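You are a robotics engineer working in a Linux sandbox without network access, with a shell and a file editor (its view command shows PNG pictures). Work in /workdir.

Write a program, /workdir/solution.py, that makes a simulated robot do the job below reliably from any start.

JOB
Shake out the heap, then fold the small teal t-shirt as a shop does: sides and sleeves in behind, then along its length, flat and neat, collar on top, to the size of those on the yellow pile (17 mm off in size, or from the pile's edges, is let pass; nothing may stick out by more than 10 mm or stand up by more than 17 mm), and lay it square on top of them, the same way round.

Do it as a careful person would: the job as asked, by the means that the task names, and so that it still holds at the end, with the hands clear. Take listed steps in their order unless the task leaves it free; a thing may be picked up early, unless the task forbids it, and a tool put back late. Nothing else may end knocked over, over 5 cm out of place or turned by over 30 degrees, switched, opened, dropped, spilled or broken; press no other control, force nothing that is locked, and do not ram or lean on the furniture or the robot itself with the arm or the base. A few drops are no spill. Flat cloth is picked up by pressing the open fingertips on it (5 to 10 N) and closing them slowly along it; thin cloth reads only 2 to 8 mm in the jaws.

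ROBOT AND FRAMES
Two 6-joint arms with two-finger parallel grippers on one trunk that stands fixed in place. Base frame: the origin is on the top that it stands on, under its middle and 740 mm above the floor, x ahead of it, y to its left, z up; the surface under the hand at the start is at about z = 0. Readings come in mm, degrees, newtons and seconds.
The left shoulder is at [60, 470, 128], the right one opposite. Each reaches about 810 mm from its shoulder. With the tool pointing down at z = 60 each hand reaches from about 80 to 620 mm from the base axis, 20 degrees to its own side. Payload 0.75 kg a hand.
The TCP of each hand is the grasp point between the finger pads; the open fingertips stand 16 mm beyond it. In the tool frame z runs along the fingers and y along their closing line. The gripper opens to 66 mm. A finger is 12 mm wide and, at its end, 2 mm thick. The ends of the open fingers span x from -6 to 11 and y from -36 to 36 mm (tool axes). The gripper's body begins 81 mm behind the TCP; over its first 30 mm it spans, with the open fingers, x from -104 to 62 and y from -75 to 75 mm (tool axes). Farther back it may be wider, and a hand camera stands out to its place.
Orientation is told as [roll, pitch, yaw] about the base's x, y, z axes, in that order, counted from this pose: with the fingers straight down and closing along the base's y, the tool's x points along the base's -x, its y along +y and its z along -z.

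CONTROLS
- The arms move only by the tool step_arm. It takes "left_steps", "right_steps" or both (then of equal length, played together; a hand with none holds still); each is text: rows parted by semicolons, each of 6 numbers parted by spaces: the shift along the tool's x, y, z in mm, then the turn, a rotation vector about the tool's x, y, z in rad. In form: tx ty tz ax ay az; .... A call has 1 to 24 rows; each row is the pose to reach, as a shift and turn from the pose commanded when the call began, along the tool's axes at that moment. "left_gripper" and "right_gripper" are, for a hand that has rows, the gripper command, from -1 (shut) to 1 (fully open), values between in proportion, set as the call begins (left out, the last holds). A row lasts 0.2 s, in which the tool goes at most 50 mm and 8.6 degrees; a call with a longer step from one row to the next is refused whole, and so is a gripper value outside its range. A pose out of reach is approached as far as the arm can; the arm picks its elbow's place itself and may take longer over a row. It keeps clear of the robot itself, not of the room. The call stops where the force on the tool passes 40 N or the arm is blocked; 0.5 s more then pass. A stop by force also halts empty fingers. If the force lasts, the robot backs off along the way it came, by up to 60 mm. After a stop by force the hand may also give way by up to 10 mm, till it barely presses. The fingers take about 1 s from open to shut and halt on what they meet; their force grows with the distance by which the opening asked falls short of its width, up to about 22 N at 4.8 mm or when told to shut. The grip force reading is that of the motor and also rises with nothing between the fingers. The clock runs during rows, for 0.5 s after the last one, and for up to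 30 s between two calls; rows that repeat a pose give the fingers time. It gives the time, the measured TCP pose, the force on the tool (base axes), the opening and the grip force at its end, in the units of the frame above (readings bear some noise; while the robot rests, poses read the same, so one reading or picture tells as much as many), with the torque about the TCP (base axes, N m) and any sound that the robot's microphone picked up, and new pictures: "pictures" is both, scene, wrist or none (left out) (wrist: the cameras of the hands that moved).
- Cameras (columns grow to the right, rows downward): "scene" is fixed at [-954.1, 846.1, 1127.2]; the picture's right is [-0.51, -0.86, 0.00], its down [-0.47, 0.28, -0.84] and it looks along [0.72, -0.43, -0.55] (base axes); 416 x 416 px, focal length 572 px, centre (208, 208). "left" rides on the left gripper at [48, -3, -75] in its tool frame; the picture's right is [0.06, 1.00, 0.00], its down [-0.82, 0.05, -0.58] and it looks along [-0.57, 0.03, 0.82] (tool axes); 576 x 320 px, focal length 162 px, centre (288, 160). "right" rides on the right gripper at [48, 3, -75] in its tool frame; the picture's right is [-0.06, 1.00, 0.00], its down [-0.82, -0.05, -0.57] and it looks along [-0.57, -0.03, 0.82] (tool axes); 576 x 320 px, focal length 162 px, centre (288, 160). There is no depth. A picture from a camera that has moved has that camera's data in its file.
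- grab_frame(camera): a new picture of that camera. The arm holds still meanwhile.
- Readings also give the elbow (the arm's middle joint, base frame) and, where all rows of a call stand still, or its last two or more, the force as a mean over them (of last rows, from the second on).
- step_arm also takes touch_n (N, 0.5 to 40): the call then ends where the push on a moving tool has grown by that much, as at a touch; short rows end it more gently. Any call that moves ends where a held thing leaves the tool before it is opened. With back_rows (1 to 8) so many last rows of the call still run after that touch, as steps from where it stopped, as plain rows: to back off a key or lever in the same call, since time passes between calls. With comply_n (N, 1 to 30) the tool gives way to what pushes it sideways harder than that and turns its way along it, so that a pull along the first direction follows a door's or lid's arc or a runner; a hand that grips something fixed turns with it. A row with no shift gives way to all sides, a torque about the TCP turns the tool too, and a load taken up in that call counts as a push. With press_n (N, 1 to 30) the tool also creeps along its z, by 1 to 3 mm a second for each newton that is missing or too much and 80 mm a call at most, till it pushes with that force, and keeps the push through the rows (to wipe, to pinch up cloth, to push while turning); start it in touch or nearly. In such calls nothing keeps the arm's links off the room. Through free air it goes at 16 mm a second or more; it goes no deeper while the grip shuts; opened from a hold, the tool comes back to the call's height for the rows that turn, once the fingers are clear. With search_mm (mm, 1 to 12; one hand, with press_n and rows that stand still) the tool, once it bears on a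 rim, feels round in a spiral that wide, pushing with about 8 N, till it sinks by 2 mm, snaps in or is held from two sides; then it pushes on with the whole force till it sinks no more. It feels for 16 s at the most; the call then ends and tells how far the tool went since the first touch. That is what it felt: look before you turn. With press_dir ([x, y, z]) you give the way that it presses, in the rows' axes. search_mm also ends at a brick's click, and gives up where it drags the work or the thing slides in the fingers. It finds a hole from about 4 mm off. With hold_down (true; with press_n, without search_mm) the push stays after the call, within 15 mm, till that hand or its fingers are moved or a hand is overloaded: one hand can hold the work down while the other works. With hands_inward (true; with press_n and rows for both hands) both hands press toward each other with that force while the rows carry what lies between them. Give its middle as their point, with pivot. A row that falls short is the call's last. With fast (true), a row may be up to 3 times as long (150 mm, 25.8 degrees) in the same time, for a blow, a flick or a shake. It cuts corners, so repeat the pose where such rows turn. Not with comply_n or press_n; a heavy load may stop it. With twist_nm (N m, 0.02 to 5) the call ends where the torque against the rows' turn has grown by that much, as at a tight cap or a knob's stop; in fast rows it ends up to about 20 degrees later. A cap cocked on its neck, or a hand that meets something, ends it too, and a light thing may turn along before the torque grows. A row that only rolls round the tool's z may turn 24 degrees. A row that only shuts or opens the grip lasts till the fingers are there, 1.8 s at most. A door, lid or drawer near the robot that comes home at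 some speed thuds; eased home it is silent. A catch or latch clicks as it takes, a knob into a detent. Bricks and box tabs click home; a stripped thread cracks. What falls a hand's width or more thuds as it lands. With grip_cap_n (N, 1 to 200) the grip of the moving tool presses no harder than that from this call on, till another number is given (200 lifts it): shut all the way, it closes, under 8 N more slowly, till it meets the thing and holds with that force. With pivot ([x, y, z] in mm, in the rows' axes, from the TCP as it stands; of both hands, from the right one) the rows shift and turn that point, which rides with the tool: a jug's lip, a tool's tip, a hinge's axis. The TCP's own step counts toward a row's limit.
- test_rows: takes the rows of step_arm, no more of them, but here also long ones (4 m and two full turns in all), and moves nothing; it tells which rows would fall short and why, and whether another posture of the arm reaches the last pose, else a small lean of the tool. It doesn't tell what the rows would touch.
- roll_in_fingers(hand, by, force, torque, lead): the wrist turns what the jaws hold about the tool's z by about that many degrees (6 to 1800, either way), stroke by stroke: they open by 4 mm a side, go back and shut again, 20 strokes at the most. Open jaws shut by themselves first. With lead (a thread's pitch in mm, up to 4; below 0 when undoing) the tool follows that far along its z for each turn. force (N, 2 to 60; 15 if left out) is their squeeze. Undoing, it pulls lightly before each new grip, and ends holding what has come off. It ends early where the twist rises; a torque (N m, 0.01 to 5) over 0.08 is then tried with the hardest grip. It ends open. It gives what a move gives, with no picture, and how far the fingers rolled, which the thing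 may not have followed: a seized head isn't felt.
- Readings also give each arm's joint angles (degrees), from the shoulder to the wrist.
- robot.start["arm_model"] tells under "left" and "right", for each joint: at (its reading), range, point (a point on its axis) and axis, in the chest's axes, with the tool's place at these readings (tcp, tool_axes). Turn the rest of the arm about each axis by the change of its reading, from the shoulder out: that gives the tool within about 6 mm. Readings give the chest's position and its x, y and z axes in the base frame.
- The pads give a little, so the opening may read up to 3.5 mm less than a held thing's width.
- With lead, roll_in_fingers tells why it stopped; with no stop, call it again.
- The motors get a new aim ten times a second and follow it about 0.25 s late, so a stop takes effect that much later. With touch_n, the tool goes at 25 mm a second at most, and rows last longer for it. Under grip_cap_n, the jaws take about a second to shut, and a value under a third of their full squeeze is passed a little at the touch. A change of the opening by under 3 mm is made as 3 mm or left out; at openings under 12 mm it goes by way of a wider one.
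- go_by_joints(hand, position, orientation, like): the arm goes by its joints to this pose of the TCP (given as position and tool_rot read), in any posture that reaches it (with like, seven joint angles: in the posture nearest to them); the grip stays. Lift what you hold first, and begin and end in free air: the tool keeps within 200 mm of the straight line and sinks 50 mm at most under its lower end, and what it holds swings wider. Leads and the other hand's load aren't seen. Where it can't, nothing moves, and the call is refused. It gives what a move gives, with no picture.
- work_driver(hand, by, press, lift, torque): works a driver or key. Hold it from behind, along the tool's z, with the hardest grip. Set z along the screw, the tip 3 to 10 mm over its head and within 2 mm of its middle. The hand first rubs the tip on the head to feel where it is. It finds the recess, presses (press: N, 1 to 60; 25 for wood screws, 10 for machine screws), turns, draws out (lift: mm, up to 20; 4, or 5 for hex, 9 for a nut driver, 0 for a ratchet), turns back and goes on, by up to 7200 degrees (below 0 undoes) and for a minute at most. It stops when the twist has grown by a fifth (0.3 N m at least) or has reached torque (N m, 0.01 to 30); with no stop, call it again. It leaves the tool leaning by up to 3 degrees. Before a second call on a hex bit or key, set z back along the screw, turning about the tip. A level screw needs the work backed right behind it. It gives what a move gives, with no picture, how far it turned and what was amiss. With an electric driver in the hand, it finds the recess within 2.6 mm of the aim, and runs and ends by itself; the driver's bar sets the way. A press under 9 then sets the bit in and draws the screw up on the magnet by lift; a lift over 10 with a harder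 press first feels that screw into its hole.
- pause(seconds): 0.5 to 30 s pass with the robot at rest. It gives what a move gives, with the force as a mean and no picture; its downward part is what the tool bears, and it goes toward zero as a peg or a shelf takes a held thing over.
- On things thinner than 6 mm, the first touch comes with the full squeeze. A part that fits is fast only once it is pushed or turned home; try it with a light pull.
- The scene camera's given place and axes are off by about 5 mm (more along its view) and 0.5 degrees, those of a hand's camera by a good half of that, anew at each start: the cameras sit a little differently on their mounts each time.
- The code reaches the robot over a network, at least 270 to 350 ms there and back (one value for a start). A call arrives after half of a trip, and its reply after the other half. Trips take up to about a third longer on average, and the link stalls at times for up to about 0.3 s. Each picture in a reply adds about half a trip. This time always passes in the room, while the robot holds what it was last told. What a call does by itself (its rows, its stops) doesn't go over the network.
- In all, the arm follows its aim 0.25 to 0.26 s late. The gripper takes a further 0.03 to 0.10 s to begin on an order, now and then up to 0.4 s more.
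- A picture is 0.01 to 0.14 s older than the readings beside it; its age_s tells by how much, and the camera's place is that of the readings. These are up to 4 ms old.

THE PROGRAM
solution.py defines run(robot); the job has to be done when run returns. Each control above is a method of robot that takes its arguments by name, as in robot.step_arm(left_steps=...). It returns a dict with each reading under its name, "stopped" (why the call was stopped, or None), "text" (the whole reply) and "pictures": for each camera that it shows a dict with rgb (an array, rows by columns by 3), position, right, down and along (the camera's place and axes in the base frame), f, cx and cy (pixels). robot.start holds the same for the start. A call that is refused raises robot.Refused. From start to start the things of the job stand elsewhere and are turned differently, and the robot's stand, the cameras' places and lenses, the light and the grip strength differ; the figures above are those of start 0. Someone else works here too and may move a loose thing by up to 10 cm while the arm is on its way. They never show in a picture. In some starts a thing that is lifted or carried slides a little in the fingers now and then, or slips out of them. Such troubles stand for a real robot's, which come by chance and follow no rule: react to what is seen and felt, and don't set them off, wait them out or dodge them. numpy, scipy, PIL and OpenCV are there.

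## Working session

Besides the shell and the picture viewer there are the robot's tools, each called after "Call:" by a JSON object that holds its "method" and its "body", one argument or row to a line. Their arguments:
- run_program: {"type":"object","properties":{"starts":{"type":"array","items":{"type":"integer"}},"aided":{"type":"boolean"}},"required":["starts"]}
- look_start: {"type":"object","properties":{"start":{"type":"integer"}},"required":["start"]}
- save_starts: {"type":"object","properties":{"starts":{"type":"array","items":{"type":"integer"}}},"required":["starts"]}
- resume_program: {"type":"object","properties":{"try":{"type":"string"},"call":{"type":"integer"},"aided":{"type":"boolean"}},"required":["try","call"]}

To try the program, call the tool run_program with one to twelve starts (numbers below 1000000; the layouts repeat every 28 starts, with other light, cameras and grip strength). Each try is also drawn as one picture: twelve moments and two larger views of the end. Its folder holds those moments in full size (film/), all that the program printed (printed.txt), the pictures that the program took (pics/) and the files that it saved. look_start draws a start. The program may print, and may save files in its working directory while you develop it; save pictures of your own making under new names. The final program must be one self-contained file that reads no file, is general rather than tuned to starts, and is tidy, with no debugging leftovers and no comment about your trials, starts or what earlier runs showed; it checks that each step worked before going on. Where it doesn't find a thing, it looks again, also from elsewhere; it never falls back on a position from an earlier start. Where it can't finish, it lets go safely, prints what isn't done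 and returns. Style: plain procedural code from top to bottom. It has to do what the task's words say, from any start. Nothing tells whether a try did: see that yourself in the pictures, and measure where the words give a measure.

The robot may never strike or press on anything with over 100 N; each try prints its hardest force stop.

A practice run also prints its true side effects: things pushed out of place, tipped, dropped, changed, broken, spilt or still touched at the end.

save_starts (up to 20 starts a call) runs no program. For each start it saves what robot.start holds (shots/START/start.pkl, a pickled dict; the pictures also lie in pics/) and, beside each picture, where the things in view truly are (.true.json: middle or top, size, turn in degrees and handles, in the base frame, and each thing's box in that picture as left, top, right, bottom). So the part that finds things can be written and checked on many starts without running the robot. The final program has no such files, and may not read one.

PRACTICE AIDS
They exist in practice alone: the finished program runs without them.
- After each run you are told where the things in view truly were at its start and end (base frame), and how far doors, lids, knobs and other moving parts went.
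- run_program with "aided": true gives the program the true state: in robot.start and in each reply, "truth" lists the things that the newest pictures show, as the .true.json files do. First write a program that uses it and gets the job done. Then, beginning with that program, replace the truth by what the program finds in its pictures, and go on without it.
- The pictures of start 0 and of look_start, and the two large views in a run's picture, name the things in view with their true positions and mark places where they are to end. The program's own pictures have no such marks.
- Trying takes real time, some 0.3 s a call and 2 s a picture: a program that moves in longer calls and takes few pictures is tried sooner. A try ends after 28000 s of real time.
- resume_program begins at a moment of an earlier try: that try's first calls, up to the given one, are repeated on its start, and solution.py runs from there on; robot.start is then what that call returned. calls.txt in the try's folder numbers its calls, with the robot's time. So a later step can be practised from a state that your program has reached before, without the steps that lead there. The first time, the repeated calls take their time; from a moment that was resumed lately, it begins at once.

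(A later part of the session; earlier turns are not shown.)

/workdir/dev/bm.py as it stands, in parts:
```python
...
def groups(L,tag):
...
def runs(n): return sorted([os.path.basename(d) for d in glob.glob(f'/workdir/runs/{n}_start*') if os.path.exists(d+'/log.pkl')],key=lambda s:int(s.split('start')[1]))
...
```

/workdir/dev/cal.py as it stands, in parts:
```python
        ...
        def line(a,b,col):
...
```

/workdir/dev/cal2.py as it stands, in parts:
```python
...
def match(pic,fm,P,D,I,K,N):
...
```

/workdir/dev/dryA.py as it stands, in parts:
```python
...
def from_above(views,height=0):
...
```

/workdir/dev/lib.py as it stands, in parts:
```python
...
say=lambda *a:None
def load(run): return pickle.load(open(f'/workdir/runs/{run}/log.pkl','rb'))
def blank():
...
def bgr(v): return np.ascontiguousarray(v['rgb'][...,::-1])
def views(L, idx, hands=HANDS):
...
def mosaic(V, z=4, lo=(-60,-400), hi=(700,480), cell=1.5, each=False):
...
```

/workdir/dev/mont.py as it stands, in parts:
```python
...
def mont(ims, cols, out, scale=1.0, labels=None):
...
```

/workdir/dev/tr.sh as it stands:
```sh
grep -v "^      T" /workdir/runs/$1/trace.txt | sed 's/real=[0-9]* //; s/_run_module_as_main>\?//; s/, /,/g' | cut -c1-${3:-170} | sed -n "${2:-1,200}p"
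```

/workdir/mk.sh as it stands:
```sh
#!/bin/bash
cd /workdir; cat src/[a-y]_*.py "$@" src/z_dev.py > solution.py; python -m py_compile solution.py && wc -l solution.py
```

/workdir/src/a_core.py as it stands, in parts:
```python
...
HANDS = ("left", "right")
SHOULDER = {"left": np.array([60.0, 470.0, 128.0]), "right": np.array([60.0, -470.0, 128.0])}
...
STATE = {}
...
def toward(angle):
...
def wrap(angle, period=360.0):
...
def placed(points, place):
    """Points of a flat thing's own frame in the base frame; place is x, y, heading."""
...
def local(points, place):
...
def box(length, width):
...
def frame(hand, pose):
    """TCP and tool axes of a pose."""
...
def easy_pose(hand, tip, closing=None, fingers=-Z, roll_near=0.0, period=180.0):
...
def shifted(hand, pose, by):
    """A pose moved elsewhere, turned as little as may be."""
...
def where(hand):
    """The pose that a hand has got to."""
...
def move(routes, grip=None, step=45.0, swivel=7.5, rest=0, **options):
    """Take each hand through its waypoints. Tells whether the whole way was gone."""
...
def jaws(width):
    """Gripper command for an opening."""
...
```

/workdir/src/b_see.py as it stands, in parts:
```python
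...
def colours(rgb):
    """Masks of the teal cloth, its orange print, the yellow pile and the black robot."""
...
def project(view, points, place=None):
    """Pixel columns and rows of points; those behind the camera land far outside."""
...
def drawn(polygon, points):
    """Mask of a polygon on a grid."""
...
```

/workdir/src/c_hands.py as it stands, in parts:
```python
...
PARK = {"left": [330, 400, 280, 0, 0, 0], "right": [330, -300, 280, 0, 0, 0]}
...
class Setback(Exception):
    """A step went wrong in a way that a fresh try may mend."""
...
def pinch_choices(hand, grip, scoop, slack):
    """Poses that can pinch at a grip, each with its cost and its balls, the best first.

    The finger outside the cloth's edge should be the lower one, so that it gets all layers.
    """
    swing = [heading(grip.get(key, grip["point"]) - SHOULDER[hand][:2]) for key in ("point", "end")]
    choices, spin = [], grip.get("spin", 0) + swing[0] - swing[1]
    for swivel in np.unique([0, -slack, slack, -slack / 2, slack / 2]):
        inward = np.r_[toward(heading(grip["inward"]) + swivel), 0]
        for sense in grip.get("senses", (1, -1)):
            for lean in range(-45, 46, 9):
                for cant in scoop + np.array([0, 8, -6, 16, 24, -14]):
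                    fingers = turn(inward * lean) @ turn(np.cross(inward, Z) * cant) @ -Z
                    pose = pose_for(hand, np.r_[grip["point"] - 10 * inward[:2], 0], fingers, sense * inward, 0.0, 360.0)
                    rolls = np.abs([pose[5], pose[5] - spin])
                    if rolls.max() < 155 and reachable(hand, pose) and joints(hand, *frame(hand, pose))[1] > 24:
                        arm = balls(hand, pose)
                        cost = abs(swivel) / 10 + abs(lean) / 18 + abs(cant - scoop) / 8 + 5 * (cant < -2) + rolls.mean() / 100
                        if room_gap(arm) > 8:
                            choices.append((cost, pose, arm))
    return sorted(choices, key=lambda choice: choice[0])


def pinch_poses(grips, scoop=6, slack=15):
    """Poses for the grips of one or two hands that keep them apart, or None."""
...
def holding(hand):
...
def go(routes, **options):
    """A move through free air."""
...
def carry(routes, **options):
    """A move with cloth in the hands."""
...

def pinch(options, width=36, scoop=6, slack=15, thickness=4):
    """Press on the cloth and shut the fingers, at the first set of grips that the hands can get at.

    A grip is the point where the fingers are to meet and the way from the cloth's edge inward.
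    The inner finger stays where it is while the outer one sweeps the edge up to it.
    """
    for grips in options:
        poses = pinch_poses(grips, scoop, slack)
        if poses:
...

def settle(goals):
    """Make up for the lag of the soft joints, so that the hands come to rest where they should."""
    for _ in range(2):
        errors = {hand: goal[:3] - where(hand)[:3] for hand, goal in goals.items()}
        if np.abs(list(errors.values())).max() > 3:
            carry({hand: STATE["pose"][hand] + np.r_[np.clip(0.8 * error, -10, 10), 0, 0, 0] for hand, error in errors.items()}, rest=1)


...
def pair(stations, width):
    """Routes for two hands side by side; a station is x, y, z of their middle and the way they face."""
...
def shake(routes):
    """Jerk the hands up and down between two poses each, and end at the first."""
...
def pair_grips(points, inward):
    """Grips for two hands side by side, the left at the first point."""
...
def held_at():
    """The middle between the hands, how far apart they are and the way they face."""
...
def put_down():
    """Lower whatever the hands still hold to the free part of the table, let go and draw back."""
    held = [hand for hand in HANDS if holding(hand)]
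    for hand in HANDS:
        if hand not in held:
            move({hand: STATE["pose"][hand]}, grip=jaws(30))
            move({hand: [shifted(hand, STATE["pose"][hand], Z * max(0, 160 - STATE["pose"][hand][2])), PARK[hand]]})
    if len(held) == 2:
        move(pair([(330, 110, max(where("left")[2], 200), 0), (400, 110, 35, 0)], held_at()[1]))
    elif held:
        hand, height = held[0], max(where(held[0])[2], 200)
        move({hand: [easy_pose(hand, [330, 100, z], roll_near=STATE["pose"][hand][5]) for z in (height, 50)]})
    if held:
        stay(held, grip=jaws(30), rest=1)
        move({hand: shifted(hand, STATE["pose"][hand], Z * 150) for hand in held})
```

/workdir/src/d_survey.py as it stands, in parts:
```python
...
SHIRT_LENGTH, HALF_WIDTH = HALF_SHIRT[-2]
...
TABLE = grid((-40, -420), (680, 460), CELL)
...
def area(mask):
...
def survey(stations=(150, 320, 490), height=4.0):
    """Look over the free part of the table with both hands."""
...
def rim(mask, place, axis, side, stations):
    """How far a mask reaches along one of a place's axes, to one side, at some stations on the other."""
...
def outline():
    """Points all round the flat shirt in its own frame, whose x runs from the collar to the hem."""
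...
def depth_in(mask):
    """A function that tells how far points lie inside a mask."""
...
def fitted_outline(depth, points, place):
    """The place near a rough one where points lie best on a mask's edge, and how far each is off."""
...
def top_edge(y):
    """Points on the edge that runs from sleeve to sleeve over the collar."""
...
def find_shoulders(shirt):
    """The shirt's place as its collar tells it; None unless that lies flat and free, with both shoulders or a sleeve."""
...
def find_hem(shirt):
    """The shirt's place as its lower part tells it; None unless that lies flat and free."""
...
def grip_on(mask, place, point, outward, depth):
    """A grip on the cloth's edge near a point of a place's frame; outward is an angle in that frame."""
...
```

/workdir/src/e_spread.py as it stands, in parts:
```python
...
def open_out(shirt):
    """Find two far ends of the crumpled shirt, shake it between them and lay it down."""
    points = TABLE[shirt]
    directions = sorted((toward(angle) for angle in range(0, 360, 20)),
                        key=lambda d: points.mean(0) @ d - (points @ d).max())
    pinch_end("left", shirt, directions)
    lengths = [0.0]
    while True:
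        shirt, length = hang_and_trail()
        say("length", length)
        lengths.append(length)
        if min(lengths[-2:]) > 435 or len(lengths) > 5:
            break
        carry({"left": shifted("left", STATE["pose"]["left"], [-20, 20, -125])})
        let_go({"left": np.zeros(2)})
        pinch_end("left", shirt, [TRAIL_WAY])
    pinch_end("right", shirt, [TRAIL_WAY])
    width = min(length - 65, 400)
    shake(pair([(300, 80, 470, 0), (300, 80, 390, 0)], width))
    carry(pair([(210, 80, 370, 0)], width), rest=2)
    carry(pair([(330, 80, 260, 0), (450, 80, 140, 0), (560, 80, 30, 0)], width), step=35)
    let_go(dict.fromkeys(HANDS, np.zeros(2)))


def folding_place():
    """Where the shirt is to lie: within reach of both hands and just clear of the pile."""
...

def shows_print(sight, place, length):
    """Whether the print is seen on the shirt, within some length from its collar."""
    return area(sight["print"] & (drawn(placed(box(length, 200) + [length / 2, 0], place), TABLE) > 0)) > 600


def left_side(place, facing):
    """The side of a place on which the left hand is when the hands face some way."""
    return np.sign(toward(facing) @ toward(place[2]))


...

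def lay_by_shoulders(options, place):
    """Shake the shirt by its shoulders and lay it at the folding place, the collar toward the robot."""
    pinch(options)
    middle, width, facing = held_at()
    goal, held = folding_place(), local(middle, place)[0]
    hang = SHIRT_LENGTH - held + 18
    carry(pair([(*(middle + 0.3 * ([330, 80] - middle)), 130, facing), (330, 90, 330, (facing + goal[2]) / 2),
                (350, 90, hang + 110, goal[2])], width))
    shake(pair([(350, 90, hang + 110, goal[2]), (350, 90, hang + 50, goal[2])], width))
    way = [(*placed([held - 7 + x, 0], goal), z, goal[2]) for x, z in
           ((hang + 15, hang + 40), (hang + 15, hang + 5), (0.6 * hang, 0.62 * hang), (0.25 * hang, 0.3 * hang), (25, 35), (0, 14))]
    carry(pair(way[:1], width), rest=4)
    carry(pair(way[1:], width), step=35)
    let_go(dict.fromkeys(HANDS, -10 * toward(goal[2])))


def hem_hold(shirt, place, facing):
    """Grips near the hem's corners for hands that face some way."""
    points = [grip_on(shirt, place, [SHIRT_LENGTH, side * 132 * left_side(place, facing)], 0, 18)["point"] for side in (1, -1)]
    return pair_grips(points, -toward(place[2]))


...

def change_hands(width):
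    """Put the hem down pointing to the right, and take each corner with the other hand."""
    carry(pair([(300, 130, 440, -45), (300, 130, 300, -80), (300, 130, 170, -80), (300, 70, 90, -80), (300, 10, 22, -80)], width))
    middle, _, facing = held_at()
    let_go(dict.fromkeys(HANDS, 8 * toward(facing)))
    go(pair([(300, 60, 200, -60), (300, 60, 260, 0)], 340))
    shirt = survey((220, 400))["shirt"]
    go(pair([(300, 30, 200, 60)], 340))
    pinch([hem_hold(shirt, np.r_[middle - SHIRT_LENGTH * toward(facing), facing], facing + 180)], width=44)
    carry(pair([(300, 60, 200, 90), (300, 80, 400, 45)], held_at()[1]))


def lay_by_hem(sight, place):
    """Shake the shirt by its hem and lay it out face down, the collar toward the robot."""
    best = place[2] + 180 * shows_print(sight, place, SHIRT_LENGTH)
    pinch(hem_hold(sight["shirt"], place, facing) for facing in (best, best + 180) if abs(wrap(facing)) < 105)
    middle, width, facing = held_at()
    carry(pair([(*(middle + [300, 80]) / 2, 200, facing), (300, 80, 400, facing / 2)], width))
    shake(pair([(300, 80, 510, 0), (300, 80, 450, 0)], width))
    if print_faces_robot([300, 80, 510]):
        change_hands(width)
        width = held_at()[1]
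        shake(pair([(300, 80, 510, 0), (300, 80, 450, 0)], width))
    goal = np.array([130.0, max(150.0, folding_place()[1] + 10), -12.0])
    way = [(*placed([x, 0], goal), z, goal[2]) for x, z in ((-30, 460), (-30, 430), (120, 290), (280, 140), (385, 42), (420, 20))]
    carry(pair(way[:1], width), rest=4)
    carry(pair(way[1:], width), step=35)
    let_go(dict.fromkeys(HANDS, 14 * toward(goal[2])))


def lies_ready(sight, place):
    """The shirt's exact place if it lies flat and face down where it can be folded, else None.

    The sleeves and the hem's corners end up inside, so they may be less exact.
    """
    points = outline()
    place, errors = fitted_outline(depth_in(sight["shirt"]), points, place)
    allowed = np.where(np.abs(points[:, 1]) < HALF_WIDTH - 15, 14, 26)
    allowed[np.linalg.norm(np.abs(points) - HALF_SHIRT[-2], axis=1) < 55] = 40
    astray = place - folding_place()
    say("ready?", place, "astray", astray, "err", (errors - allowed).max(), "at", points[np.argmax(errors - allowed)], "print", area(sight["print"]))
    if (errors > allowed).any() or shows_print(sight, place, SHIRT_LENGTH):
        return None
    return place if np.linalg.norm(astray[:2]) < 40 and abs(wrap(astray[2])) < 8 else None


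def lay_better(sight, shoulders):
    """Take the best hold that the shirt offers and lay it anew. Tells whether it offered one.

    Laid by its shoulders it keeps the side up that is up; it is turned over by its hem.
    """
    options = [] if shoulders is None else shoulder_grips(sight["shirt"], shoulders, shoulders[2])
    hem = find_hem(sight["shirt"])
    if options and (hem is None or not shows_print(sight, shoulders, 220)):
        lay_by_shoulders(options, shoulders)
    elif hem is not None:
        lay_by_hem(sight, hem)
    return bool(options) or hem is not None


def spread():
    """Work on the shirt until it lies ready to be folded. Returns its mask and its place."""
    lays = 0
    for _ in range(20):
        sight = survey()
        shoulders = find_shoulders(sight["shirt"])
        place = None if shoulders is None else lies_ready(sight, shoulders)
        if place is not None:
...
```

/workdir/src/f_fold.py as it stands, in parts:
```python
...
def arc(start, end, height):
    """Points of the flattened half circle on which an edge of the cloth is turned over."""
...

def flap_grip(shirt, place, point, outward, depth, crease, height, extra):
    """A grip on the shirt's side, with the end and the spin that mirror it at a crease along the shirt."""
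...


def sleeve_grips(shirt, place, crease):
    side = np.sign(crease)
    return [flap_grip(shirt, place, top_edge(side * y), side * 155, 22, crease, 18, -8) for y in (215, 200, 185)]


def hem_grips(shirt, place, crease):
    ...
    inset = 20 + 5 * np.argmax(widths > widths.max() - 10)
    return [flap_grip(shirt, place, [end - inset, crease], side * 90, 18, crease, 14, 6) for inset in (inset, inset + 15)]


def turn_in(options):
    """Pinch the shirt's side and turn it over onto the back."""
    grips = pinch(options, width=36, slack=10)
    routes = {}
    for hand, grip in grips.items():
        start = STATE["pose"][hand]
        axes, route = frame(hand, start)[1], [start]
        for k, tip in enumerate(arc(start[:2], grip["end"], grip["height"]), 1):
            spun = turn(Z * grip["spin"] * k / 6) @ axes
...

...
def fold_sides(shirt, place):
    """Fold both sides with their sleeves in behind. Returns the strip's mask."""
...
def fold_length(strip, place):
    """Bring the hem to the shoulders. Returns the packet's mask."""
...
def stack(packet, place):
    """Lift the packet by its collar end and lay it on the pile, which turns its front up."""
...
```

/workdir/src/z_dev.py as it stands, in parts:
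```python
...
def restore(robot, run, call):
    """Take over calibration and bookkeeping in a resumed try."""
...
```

```bash
cd /workdir/dev; cat > t5.py <<'E'
from bm import *
rows=[]
for n in ('019','020'):
  for run in runs(n):
    if run[-3:] in ('105','108'): continue
    L=load(run); blank()
    for i,r in enumerate(L):
        a=r.get('args',{})
        if 'press_n' in a and -1 in (a.get('left_gripper'),a.get('right_gripper')) and 'left_position' in r:
            STATE['offsets']=r['offsets']
            for h in HANDS:
                if h+'_steps' not in a: continue
                zs=[]
                for q in (L[i-1],r):
                    STATE['reply']=q; p=where(h); t,ax=frame(h,p); w=q[h+'_opening']/2+1
                    zs.append(min((t+ax@[x,y,16])[2] for x in (-6,11) for y in (-w,w)))
                rows.append((run[9:],i,h[0],r['tag'].split('>')[-2][:9],np.linalg.norm(p[:2]-SHOULDER[h][:2]),np.degrees(np.arcsin(ax[2,0])),zs[0],zs[1],r[h+'_opening']))
for run in sorted(set(r[0] for r in rows)):
    for h in 'lr':
        Q=[r for r in rows if r[0]==run and r[2]==h and r[3]!='stack']
        if run>'109': print(run,h,' '.join('%s%.0f/%.0f'%('*'*(r[8]<.6),r[6],r[7])+('(%d)'%r[5] if abs(r[5])>20 else '') for r in Q[:12]))
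E
python t5.py
```

```text
110 l 4/6 -1/1(-36) 0/3 4/3 -1/2 2/2(-27) -1/0 -1/1(-27) -1/3 1/0(-27) -1/1 0/0(-36)
110 r 3/6 2/5 3/4 3/5 3/5 3/4 2/4(-27) 4/5 3/7
111 l 0/2 0/1(-28) 1/3 -1/0(-45) 1/2 -0/2(-27) 3/2 0/2 0/3(-28) 0/3 0/2(-36) 2/3
111 r 2/5 2/3 2/3 2/5 3/6 2/5 2/3 2/5 *2/3
112 l 4/8 3/7 1/2 1/1(-36) 0/2 -1/1(-36) 1/4
112 r 2/4 2/4
113 l *5/6 2/4 3/3 1/4(-36) 2/3(-27) *2/3 *3/3 *2/3
113 r *4/8(-37) 4/8 *3/5(-46) *4/5(-46) 5/5(-46)
114 l 4/8 7/7 1/5 3/6 2/5 2/3 2/2 3/4
114 r 4/6(-36) 5/7 *3/5(-27)
115 l 3/7 *2/2(-36) 2/2 -2/0(-36) 1/2 -1/-1(-37) 0/1
115 r 1/4 1/2 -0/2 -1/1(-27)
116 l 3/6 1/1 0/1 1/0(-36) 1/2 1/1 0/3
116 r 1/3 3/4 2/3 1/2 1/2(-27)
117 l 3/7 2/7 1/3 3/3(-27) 4/4 2/3 2/3 2/3
117 r 1/3 1/3 1/4 2/5
118 l 4/8 3/3 2/4 2/7 1/2 3/3(-46) 2/4
118 r 3/6 *3/4 3/5 2/4
119 l 4/8 2/2 3/5 2/2 2/4 2/2 3/3
119 r 1/3 2/3 1/3 1/2(-27) 1/3(-27)
120 l -0/2 6/6(-36) 5/6 2/3(-37) 2/4 7/7 7/7
120 r 3/4 3/5 1/4 3/4(-27) 3/4
121 l 2/6 -1/1 1/2 -1/-1(-45) 1/2 -1/-1(-36) -1/-1
121 r 1/2 1/2 *1/1 2/2 0/2 0/2(-27)
122 l 3/6 3/3(-27) 0/2 1/1(-36) 1/2 2/2 2/2
122 r 1/2 -0/1 1/2 -0/2 *0/2(-27) 0/1(-27)
123 l 3/7 4/4(-27) 1/2(27) 2/3(-36) 1/3 4/5 1/3
123 r 1/2 1/2 2/3 0/2 1/2(-27) 0/2
```

```bash
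cd /workdir/dev; cat > pv.py <<'E'
"""pv.py run:call ... : survey before a pinch with the fingers' places (red open, blue shut)"""
from bm import *
ims=[];lab=[]
for spec in sys.argv[1:]:
    n,s,c,h=spec.split(':'); run=f'{n}_start{s}'; c=int(c); h={'l':'left','r':'right'}[h]
    L=load(run); blank()
    G=[g for g in groups(L,'survey')+groups(L,'hang_and_trail') if g[-1]<c]; G=max(G,key=lambda g:g[-1])
    V=views(L,G); STATE['reply']=L[c]; p=where(h)
    lo,hi,cell=p[:2]-70,p[:2]+70,0.6
    im=mosaic(V,lo=lo,hi=hi,cell=cell)
    for q,col in ((L[c-1],(0,0,255)),(L[c],(255,0,0))):
        STATE['reply']=q; t,ax=frame(h,where(h)); w=q[h+'_opening']/2
        for y in (-w,w):
            P=np.array([(t+ax@[x,y,16])[:2] for x in (-6,11)]); P=np.int32((hi-P)[:,::-1]/cell)
            cv2.line(im,tuple(P[0].tolist()),tuple(P[1].tolist()),col,2)
    ims.append(im); lab.append(spec[4:]+' o%.1f'%L[c][h+'_opening'])
mont(ims,6,'/workdir/v/a.png',1.0,lab)
E
python pv.py 020:113:15:l 020:113:54:r 020:113:109:l 020:113:109:r 020:113:135:l 020:114:117:r 020:115:31:l 020:118:57:r 020:121:71:r 020:122:102:r 020:118:57:l 020:121:71:l
```

```text
(no output)
```

View /workdir/v/a.png

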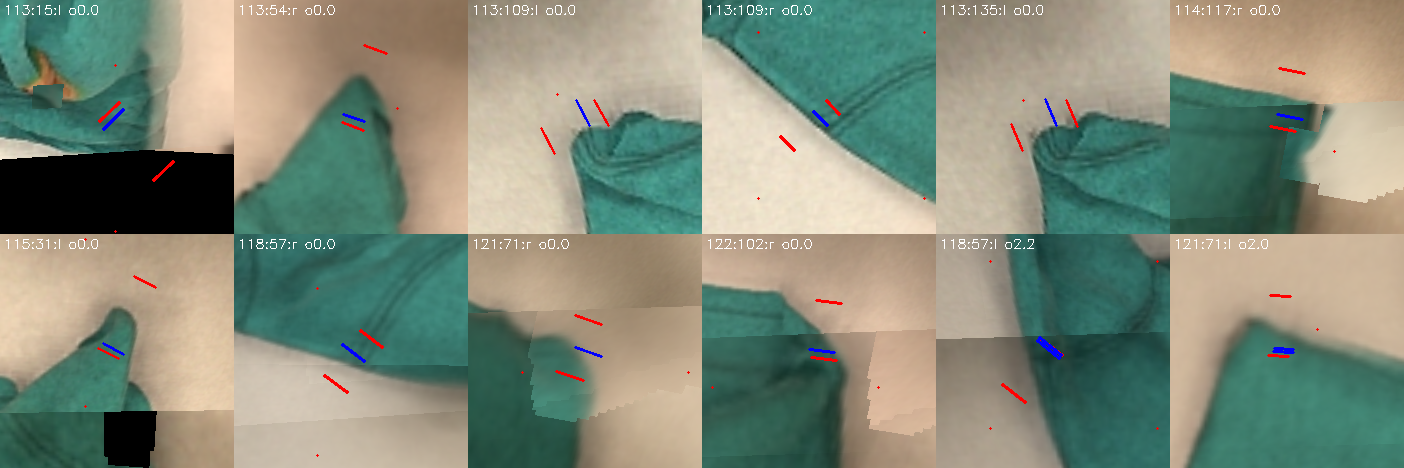

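```bash
cd /workdir; python - <<'E'
import re
p=0;pr=0;out=[]
for l in open('runs/020_start123/trace.txt'):
    m=re.match(r'\[(\d+)\] (\S*) t=([\d.]+) real=(\d+)',l)
    if m and int(m[1])<82:
        out.append('%s:%s %.1f/%d'%(m[1],m[2].split('>')[-1][:7],float(m[3])-p,int(m[4])-pr)); p=float(m[3]); pr=int(m[4])
print(' | '.join(out))
E
grep -h "^shoulders" runs/020_start1{19,20}/trace.txt | tail -24 | awk '{printf "%.1f ", $NF}'
```

```text
1:learn_t 2.5/2 | 2:learn_t 3.2/3 | 3:learn_t 3.4/3 | 4:learn_t 3.7/3 | 5:learn_t 3.8/3 | 6:learn_t 4.8/3 | 7:learn_t 10.3/23 | 8:survey 2.9/3 | 9:survey 2.4/3 | 10:survey 2.4/3 | 11:pinch 4.0/4 | 12:pinch 1.9/4 | 13:pinch 1.6/13 | 14:pinch 1.4/17 | 15:pinch 2.3/29 | 16:hang_an 1.7/19 | 17:shake 3.0/29 | 18:shake 3.7/22 | 19:hang_an 1.8/10 | 20:hang_an 4.3/30 | 21:hang_an 2.7/20 | 22:hang_an 2.2/14 | 23:open_ou 1.8/12 | 24:let_go 1.6/9 | 25:let_go 1.7/2 | 26:pinch 3.0/2 | 27:pinch 2.0/4 | 28:pinch 1.4/8 | 29:pinch 1.5/10 | 30:pinch 2.2/15 | 31:hang_an 1.6/11 | 32:shake 2.9/20 | 33:shake 3.7/19 | 34:hang_an 1.9/9 | 35:hang_an 4.3/23 | 36:hang_an 2.7/18 | 37:hang_an 2.2/13 | 38:pinch 3.1/18 | 39:pinch 1.8/11 | 40:pinch 1.5/8 | 41:pinch 1.4/9 | 42:pinch 2.2/16 | 43:shake 3.6/29 | 44:shake 3.7/20 | 45:open_ou 2.3/13 | 46:open_ou 4.3/38 | 47:let_go 1.4/18 | 48:let_go 1.6/16 | 49:survey 4.0/6 | 50:survey 2.4/3 | 51:survey 2.3/4 | 52:pinch 8.5/13 | 53:pinch 1.9/3 | 54:pinch 1.5/9 | 55:pinch 1.4/16 | 56:pinch 2.1/32 | 57:lay_by_ 4.2/32 | 58:shake 1.1/5 | 59:shake 3.7/14 | 60:lay_by_ 2.9/14 | 61:lay_by_ 5.2/27 | 62:let_go 2.7/14 | 63:let_go 1.7/4 | 64:survey 4.3/5 | 65:survey 2.5/3 | 66:survey 2.4/2 | 67:pinch 6.7/9 | 68:pinch 1.9/4 | 69:pinch 1.7/10 | 70:pinch 1.4/10 | 71:pinch 2.0/13 | 72:lay_by_ 3.8/24 | 73:shake 1.8/9 | 74:shake 3.7/20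 | 75:scene_v -209.2/3 | 76:change_ 215.7/38 | 77:let_go 2.4/17 | 78:let_go 1.7/10 | 79:change_ 3.6/4 | 80:survey 4.0/5 | 81:survey 2.4/2
8.4 12.2 13.9 5.7 4.2 5.3 4.4 4.9 6.6 30.8 27.0 38.0 8.4 10.5 7.8 8.0 7.8 10.8 4.1 5.5 5.5 3.1 9.8 6.2 
```

```bash
cd /workdir/dev; cat > t5.py <<'E'
from bm import *
ims=[];lab=[]
for run in runs('020'):
    L=load(run)
    for i,r in enumerate(L):
        if r.get('call')=='grab_frame' and run[-3:] in ('115','121','116','117','119'):
            p=r['pictures']['scene']; v=dict(p,eye=np.array(p['position']),sight=np.stack([p['right'],p['down'],p['along']],1))
            im=cv2.resize(np.clip(bgr(v)*1.6,0,255).astype(np.uint8),None,fx=2,fy=2,interpolation=cv2.INTER_CUBIC)
            W=project(v,np.array([[0,-70,-330],[0,70,-330],[0,70,-170],[0,-70,-170]])+[300,80,510.])
            cv2.polylines(im,[np.int32(W*2)],True,(255,255,255),1)
            ims.append(im[120:480,250:530]); lab.append(run[9:]+' %d n%d'%(i,colours(p['rgb'])['orange'][60:220,125:250].sum()))
mont(ims[:10],5,'/workdir/v/a.png',1.0,lab)
E
python t5.py
```

```text
(no output)
```

View /workdir/v/a.png

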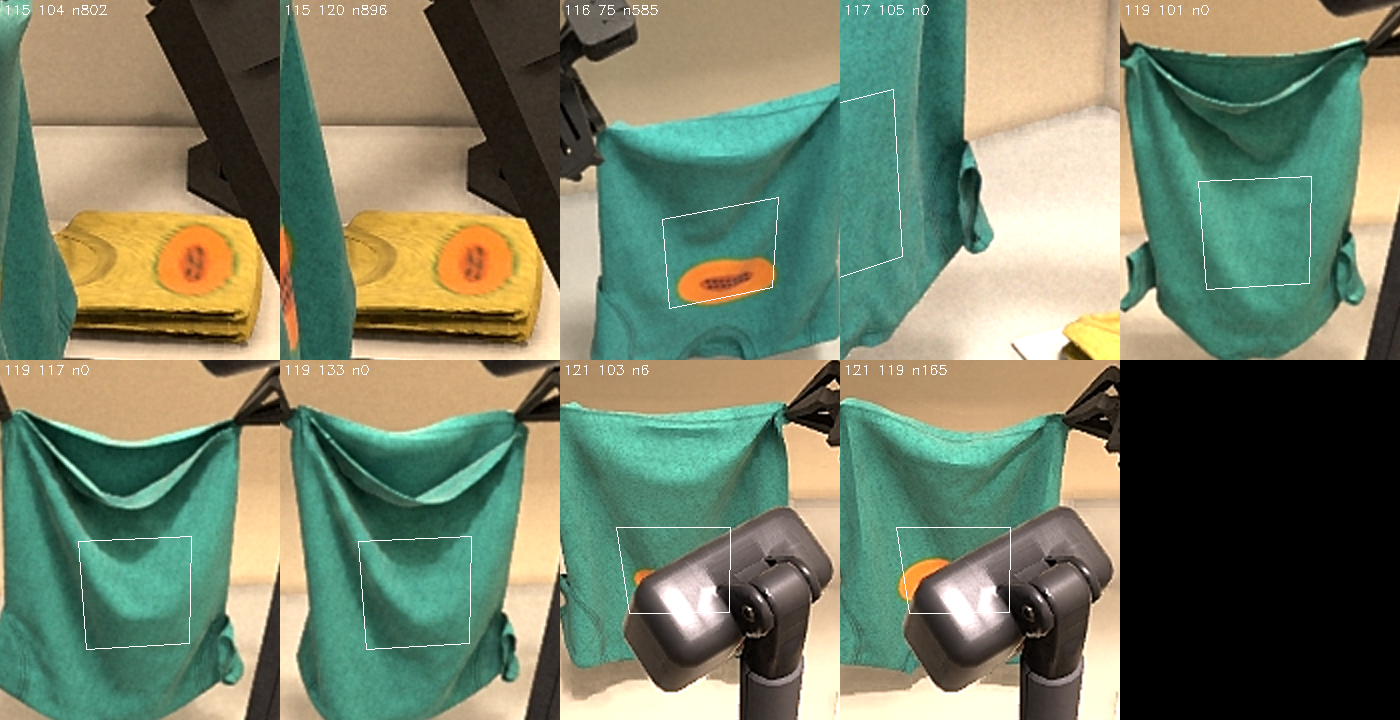

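```bash
cd /workdir; grep "^\[\(39\|4[0-4]\)\]" runs/020_start115/trace.txt | sed 's/real=[0-9]* //; s/, /,/g; s/.*spread>//' | cut -c1-250; grep "^\[\(4[3-7]\)\]" runs/020_start123/trace.txt | sed 's/real=[0-9]* //; s/, /,/g; s/.*spread>//' | cut -c1-200;  grep "^\[\(6[0-2]\)\]" runs/020_start122/trace.txt | sed 's/real=[0-9]* //; s/, /,/g; s/.*spread>//' | cut -c1-200; grep "^pile" runs/020_start12[23]/trace.txt; grep "^\[\(10[2-7]\)\]" runs/020_start116/trace.txt | sed 's/real=[0-9]* //; s/, /,/g; s/.*spread>//' | cut -c1-200
```

```text
open_out>pinch_end>pinch t=114.3 l:[155,300,129,5,3,62] F[1,-3,2] o48.0 g0 r:[334,-299,278,0,-1,0] F[1,1,0] o48.0 g0 
open_out>pinch_end>pinch t=116.1 l:[158,300,31,6,3,63] F[0,-2,3] o48.0 g0 
open_out>pinch_end>pinch t=117.7 l:[152,304,5,6,3,63] F[-1,2,5] o48.0 g0 STOP stopped in row 3 (left hand): the force on the tool passed its limit at 40 N (the readings are from after the stop); the commanded pose is now the measured one
open_out>pinch_end>pinch t=119.2 l:[153,304,5,6,3,63] F[-4,8,21] o48.6 g1 
open_out>pinch_end>pinch t=120.7 l:[151,306,4,4,3,62] F[2,-2,0] o40.2 g0 STOP stopped in row 4 (left hand): the force on the tool passed its limit at 60 N (the readings are from after the stop); the commanded pose is now the measured one
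open_out>pinch_end>pinch t=123.2 l:[149,306,4,4,3,62] F[2,-3,0] o1.8 g33 
open_out>shake t=118.1 l:[297,278,463,27,1,48] F[-3,3,-9] o1.8 g30 r:[303,-113,455,41,-1,-27] F[-1,-2,-6] o2.6 g30 
open_out>shake t=121.8 l:[301,277,464,26,0,49] F[-1,1,-6] o1.8 g30 r:[301,-109,457,41,-1,-27] F[5,7,9] o2.6 g30 
open_out t=124.1 l:[210,275,364,0,1,37] F[3,-4,5] o1.8 g30 r:[210,-116,367,9,-1,-23] F[0,1,3] o2.6 g30 
open_out t=128.4 l:[556,276,24,0,0,69] F[-9,3,0] o1.8 g31 r:[558,-120,23,11,0,-54] F[-6,-3,0] o2.6 g30 !!gaps 192 -25 59 
open_out>let_go t=129.8 l:[557,277,24,-1,0,69] F[-6,1,1] o23.9 g0 r:[558,-120,23,11,0,-55] F[-6,-4,0] o24.4 g0 !!gaps 194 -25 58 
lay_better>lay_by_shoulders t=170.0 l:[637,143,407,74,0,59] F[-9,4,-4] o2.1 g25 r:[515,-184,415,47,0,-28] F[-6,-4,-7] o2.3 g25 
lay_better>lay_by_shoulders t=175.4 l:[273,283,7,-1,0,69] F[5,-4,-2] o2.1 g25 r:[154,-50,17,0,-1,7] F[0,0,2] o2.3 g25 !!gaps 136 2 50 
lay_better>lay_by_shoulders>let_go t=177.5 l:[272,283,6,0,0,69] F[-2,1,-1] o24.1 g0 r:[154,-51,15,0,-1,7] F[0,1,2] o24.4 g0 !!gaps 137 1 49 
runs/020_start122/trace.txt:pile [118.0, -252.0, -4.0] basket [363.0, 452.0, 14.0]
runs/020_start123/trace.txt:pile [148.0, -240.0, -12.0] basket [342.0, 455.0, -22.0]
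lay_better>lay_by_hem>pinch t=289.4 l:[577,195,5,7,-17,71] F[11,-5,10] o1.6 g33 r:[536,-64,8,19,21,-38] F[9,4,9] o2.3 g33 
lay_better>lay_by_hem t=292.8 l:[312,204,390,11,1,48] F[0,0,-4] o1.6 g33 r:[292,-41,381,31,-1,-21] F[0,0,-5] o2.1 g33 
lay_better>lay_by_hem>shake t=294.9 l:[298,203,501,44,1,33] F[2,-3,7] o0.0 g30 r:[298,-39,495,58,-1,-16] F[4,8,7] o1.8 g33 
put_down t=296.7 l:[299,203,501,44,1,33] F[1,-2,2] o29.9 g0 
put_down t=300.2 l:[330,396,280,1,0,-1] F[0,0,2] o29.9 g0 
put_down t=304.0 r:[333,96,38,18,-1,-1] F[-5,-10,0] o1.6 g33 
```

```bash
cd /workdir; python - <<'E'
s=open('src/c_hands.py').read()
a=s.index('def pinch(options'); b=s.index('def settle')
s=s[:a]+'''def nip(grips, poses, width, thickness):
    """Press the open fingers on the cloth and shut them, the outer one sweeping the edge up to the inner one.

    The soft arms stick on the table, so they are first pushed until the fingers slide.
    """
    starts, sweeps, inward = {}, {}, {hand: np.r_[grip["inward"], 0, 0, 0, 0] for hand, grip in grips.items()}
    for hand, grip in grips.items():
        closing = frame(hand, poses[hand])[1][:, 1] * width / 2
        sweeps[hand] = np.r_[closing[:2] * np.sign(closing[:2] @ grip["inward"]), min(0, thickness - abs(closing[2])), 0, 0, 0]
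        starts[hand] = np.r_[grip["point"] - sweeps[hand][:2], abs(closing[2]), poses[hand][3:]]
    near = {hand: shifted(hand, start - 5 * inward[hand], 30 * Z) for hand, start in starts.items()}
    move(near, grip=jaws(width), step=30, rest=1)
    lag = {hand: np.clip(near[hand][:3] - where(hand)[:3], -25, 25) for hand in grips}
    move({hand: start - 4 * inward[hand] + np.r_[lag[hand] + 3 * Z, 0, 0, 0] for hand, start in starts.items()}, step=16, rest=1)
    for k in range(5):
        now = {hand: where(hand) for hand in grips}
        short = {hand: (starts[hand] - now[hand]) @ inward[hand] for hand in grips}
        if k and max(short.values()) < 2 and max(heights[hand] - now[hand][2] for hand in grips) < 5:
            break
        heights = {hand: now[hand][2] for hand in grips}
        move({hand: STATE["pose"][hand] + inward[hand] * np.clip((1.5 + k) * short[hand], 0, 10) for hand in grips}, press_n=6, rest=2)
    move({hand: STATE["pose"][hand] + sweeps[hand] for hand in grips}, grip=-1, press_n=6, step=7, rest=3)


def pinch(options, width=38, scoop=6, slack=15, thickness=1):
    """Pinch the cloth at the first set of grips that the hands can get at; a hand that misses tries farther in.

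    A grip is the point where the fingers are to meet and the way from the cloth's edge inward.
    """
    for grips in options:
        poses = pinch_poses(grips, scoop, slack)
        if poses:
            break
    else:
        raise Setback("the hands cannot get at the cloth")
    idle = {hand: PARK[hand] for hand in HANDS if hand not in grips and not holding(hand)}
    go({hand: shifted(hand, pose, Z * 130) for hand, pose in poses.items()} | idle, grip=jaws(width))
    nip(grips, poses, width, thickness)
    missed = {hand: grip | {"point": grip["point"] + 12 * grip["inward"]} for hand, grip in grips.items() if not holding(hand)}
    if missed:
        say("MISSED", *missed)
        go({hand: shifted(hand, where(hand), 25 * Z) for hand in missed})
        nip(missed, poses, width + 12, thickness)
    if not all(holding(hand) for hand in grips):
        raise Setback("the fingers caught no cloth")
    return grips


'''+s[b:]
s=s.replace('''    The finger outside the cloth's edge should be the lower one, so that it gets all layers.
    """
''','''    The finger outside the cloth's edge should be the lower one, so that it gets all layers.
    Close to its shoulder an arm is too stiff to press gently.
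    """
    if np.linalg.norm(grip["point"] - SHOULDER[hand][:2]) < 235:
        return []
''')
s=s.replace("abs(lean) / 18 +","(lean / 20) ** 2 +")
s=s.replace('''[easy_pose(hand, [330, 100, z], roll_near=STATE["pose"][hand][5]) for z in (height, 50)]''','''[easy_pose(hand, [330, 100, z], roll_near=STATE["pose"][hand][5] / 3) for z in (height, 50)]''')
open('src/c_hands.py','w').write(s)

s=open('src/e_spread.py').read()
s=s.replace("if min(lengths[-2:]) > 435 or len(lengths) > 5:","if length > 470 or min(lengths[-2:]) > 435 or len(lengths) > 5:")
a=s.index('def left_side'); b=s.index('def lay_by_shoulders')
s=s[:a]+'''def edge_grips(shirt, place, facing, spots, outward, slack):
    """Pairs of grips for hands that face some way, at those spots and their mirror images where the edge lies about right."""
    depth, left = depth_in(shirt), np.sign(toward(facing) @ toward(place[2]))
    options = []
    for spot in spots:
        points = np.array([grip_on(shirt, place, spot * [1, side], outward, 22)["point"] for side in (left, -left)])
        grips = pair_grips(points, -toward(place[2] + outward))
        astray = np.abs(local(points - 22 * grips["left"]["inward"], place)[:, 0] - spot[0]).max()
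        if abs(wrap(facing)) < 105 and astray < slack and depth(points).min() > 13 and pinch_poses(grips):
            options.append(grips)
    return options


def shoulder_hold(shirt, place):
    return edge_grips(shirt, place, place[2], top_edge(np.array([175, 160, 145, 130])), 180, 36)


def hem_hold(shirt, place, facing):
    return edge_grips(shirt, place, facing, np.array([[SHIRT_LENGTH, y] for y in (135, 120, 105)]), 0, 25)


'''+s[b:]
s=s.replace("hang = SHIRT_LENGTH - held + 18","hang = SHIRT_LENGTH - held + 18")
a=s.index('def hem_hold(shirt, place, facing):\n    """Grips near'); b=s.index('def change_hands')
s=s[:a]+s[b:]
s=s.replace("pinch([hem_hold(shirt, np.r_[middle - SHIRT_LENGTH * toward(facing), facing], facing + 180)], width=44)","pinch(hem_hold(shirt, np.r_[middle - (SHIRT_LENGTH - 20) * toward(facing), facing], facing + 180), width=44)")
a=s.index('def lay_by_hem'); b=s.index("    way = [(*placed([x, 0], goal)")
s=s[:a]+'''def lay_by_hem(options, swap):
    """Shake the shirt by its hem and lay it out, the collar toward the robot. A swap of the hands turns it over."""
    pinch(options)
    middle, width, facing = held_at()
    carry(pair([(*(middle + [300, 80]) / 2, 200, facing), (300, 80, 400, facing / 2)], width))
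    if swap:
        carry(pair([(300, 100, 480, 0)], width))
        change_hands(width)
        width = held_at()[1]
    shake(pair([(300, 80, 510, 0), (300, 80, 450, 0)], width))
    goal = np.array([155.0, folding_place()[1], -12.0])
'''+s[b:]
a=s.index('def lay_better'); b=s.index("def spread")
s=s[:a]+'''def find_shirt(shirt):
    """The shirt's place as told by its collar and by its hem, each None unless it lies free."""
    collar, hem = find_shoulders(shirt), find_hem(shirt)
    if collar is None and hem is not None and np.abs(rim(shirt, hem, 0, -1, [-50, 50])).max() < 30:
        collar = hem
    return collar, hem


def lay_better(sight, collar, hem):
    """Take the best hold that the shirt offers and lay it anew. Tells whether it offered one."""
    face_up = any(shows_print(sight, place) for place in (collar, hem) if place is not None)
    by_shoulders = [] if collar is None else shoulder_hold(sight["shirt"], collar)
    by_hem, turning = ([] if hem is None else hem_hold(sight["shirt"], hem, hem[2] + way) for way in (0, 180))
    if face_up and (turning or by_hem):
        lay_by_hem(turning or by_hem, not turning)
    elif by_shoulders:
        lay_by_shoulders(by_shoulders, collar)
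    elif by_hem or turning:
        lay_by_hem(by_hem or turning, False)
    return bool(by_shoulders or by_hem or turning)


'''+s[b:]
s=s.replace('''        shoulders = find_shoulders(sight["shirt"])
        place = None if shoulders is None else lies_ready(sight, shoulders)''','''        collar, hem = find_shirt(sight["shirt"])
        place = None if collar is None else lies_ready(sight, collar)''')
s=s.replace("lay_better(sight, shoulders):\n                lays","lay_better(sight, collar, hem):\n                lays")
s=s.replace('''def shows_print(sight, place, length):
    """Whether the print is seen on the shirt, within some length from its collar."""
    return area(sight["print"] & (drawn(placed(box(length, 200) + [length / 2, 0], place), TABLE) > 0)) > 600''','''def shows_print(sight, place):
    """Whether the print is seen on the shirt's chest."""
    return area(sight["print"] & (drawn(placed(box(220, 200) + [140, 0], place), TABLE) > 0)) > 300''')
s=s.replace("shows_print(sight, place, SHIRT_LENGTH)","shows_print(sight, place)")
s=s.replace("allowed = np.where(np.abs(points[:, 1]) < HALF_WIDTH - 15, 14, 26)","allowed = np.where(np.abs(points[:, 1]) < HALF_WIDTH - 15, 16, 32)")
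open('src/e_spread.py','w').write(s)
E
sed -n '/^def edge_grips/,/^def lies_ready/p' src/e_spread.py | head -5
cd dev; cat > t5.py <<'E'
from bm import *
import lib
for run in runs('020'):
    L=load(run); blank()
    line=[l for l in open(f'../runs/{run}/trace.txt') if l.startswith('pile [')][0]
    STATE["pile"], STATE["basket"] = (np.array(eval(part)) for part in line[5:].split(" basket "))
    out=[]
    for G in groups(L,'spread>survey')[1:]:
        if len(G)<3: continue
        s=from_above(views(L,G)); t0=time.time(); c,h=find_shirt(s['shirt'])
        up=any(shows_print(s,p) for p in (c,h) if p is not None)
        sh=[] if c is None else shoulder_hold(s['shirt'],c)
        hh=[len(hem_hold(s['shirt'],h,h[2]+w)) if h is not None else 0 for w in (0,180)]
        out.append('%d:%s%s%s sh%d h%d%d p%d %.0fs'%(G[0],'C'*(c is not None),'H'*(h is not None),'U'*up,len(sh),*hh,area(s['print'])/100,time.time()-t0)+(' READY' if c is not None and lies_ready(s,c) is not None else ''))
    print(run[9:],' | '.join(out))
E
python t5.py
```

```text
def edge_grips(shirt, place, facing, spots, outward, slack):
    """Pairs of grips for hands that face some way, at those spots and their mirror images where the edge lies about right."""
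    depth, left = depth_in(shirt), np.sign(toward(facing) @ toward(place[2]))
    options = []
    for spot in spots:
112 79:CU sh3 h00 p70 2s | 120: sh0 h00 p0 0s
113 20: sh0 h00 p0 0s | 60: sh0 h00 p0 0s | 101:CU sh0 h00 p48 0s | 114:CU sh0 h00 p49 0s | 127:CU sh0 h00 p49 0s
114 94:HU sh0 h03 p78 2s | 110:CH sh4 h30 p0 3s | 123: sh0 h00 p0 0s
115 36: sh0 h00 p0 0s | 78:CU sh4 h00 p73 2s | 93:HU sh0 h30 p80 1s | 109:CHU sh3 h20 p80 2s
116 49:CU sh4 h00 p50 2s | 64:CHU sh4 h30 p78 3s | 95:CH sh3 h30 p0 2s | 110: sh0 h00 p0 0s
117 94:H sh0 h03 p0 2s | 110:CH sh3 h30 p0 2s | 125:CH sh4 h30 p0 3s READY
118 50:CU sh4 h00 p57 2s | 64: sh0 h00 p20 0s | 120:H sh0 h03 p0 2s
119 49: sh0 h00 p78 0s | 90:H sh0 h03 p0 2s | 106:CH sh3 h30 p0 2s | 122:CH sh3 h30 p0 2s
120 49: sh0 h00 p0 0s | 90:H sh0 h03 p0 2s | 106:CH sh4 h30 p0 3s | 122:CH sh3 h30 p0 2s
121 49:CU sh4 h00 p47 2s | 64:CHU sh4 h30 p79 3s | 77:CU sh4 h00 p23 2s | 92:CHU sh4 h30 p81 3s | 108:CHU sh3 h30 p81 2s
122 49:CU sh4 h00 p54 2s | 64:CHU sh4 h30 p79 3s | 95:CH sh0 h20 p0 1s | 108:CH sh0 h20 p0 1s
123 49:CU sh4 h00 p72 2s | 64:CHU sh4 h30 p78 3s | 95:CH sh2 h30 p0 2s | 111:CH sh3 h30 p0 2s
```

```bash
cd /workdir; sed -i 's/top_edge(np.array(\[175, 160, 145, 130\]))/top_edge(np.array([175, 160, 145, 130, 110]))/' src/e_spread.py
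python - <<'E'
s=open('/workdir/src/f_fold.py').read()
a=s.index('def flap_grip'); b=s.index('def sleeve_grips')
s=s[:a]+'''def mirrored(point, line):
    return placed(local(point, line) * [1, -1], line)


def flap_grip(shirt, place, point, outward, depth, crease, height):
    """A grip on the shirt's side, with the line that it is mirrored at and the spin that this takes."""
    grip, line = grip_on(shirt, place, point, outward, depth), np.r_[placed([0, crease], place), place[2]]
    return grip | {"line": line, "end": mirrored(grip["point"], line), "spin": 2 * (90 * np.sign(crease) - outward), "height": height}


'''+s[b:]
s=s.replace("side * 155, 22, crease, 18, -8)","side * 155, 22, crease + 4 * side, 18)")
s=s.replace("side * 90, 18, crease, 14, 6)","side * 90, 20, crease - 3 * side, 14)")
s=s.replace('''        start = STATE["pose"][hand]
''','''        start = where(hand)
''')
s=s.replace('arc(start[:2], grip["end"], grip["height"])','arc(start[:2], mirrored(start[:2], grip["line"]), grip["height"])')
s=s.replace("pinch(options, width=36, slack=10)","pinch(options, slack=10)")
open('/workdir/src/f_fold.py','w').write(s)
E
cat > dev/r1.py <<'E'
def run(robot):
    restore(robot, "020_start123", 66)
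    sight = survey()
    collar, hem = find_shirt(sight["shirt"])
    place = fitted_outline(depth_in(sight["shirt"]), outline(), collar)[0]
    say("READY", place)
    strip = fold_sides(sight["shirt"], place)
    fold_length(strip, place)
E
./mk.sh dev/r1.py
```

```text
1297 solution.py
```

Call:
{"method": "resume_program", "body": {
  "try": "020_start123",
  "call": 66,
  "aided": true
}}

```text
start 123: the program ran to its end; ended at 319 s after 60 calls; force stops 0; side effects: none; picture: runs/021_start123/film.png
truly, at the start (base frame, mm): small teal t-shirt middle [170.0, 132.0, 37.0], its own corners (two of the hem, then the upper outer ends) [[163.0, 199.0, 1.0], [172.0, 141.0, 2.0], [63.0, 98.0, 1.0], [244.0, 187.0, 1.0]], the middle of its top edge [147.0, 89.0, 7.0], 18% lying open; washing basket middle [340.0, 458.0, 45.0], turned 158.0 degrees; folded yellow t-shirt middle [152.0, -234.0, 39.0], turned -103.0 degrees; folded yellow t-shirt middle [150.0, -233.0, 18.0], turned -105.0 degrees; right ironing board middle [150.0, -230.0, 4.0], turned -104.0 degrees
truly, at the end (base frame, mm): small teal t-shirt middle [261.0, 96.0, 12.0], its own corners (two of the hem, then the upper outer ends) [[150.0, 54.0, 21.0], [231.0, 188.0, 39.0], [260.0, 76.0, 14.0], [262.0, 135.0, 10.0]], the middle of its top edge [154.0, 132.0, 3.0], 33% lying open; folded yellow t-shirt middle [152.0, -234.0, 39.0], turned -103.0 degrees; folded yellow t-shirt middle [150.0, -233.0, 18.0], turned -105.0 degrees; right ironing board middle [150.0, -230.0, 4.0], turned -104.0 degrees; washing basket middle [340.0, 458.0, 45.0], turned 158.0 degrees
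```

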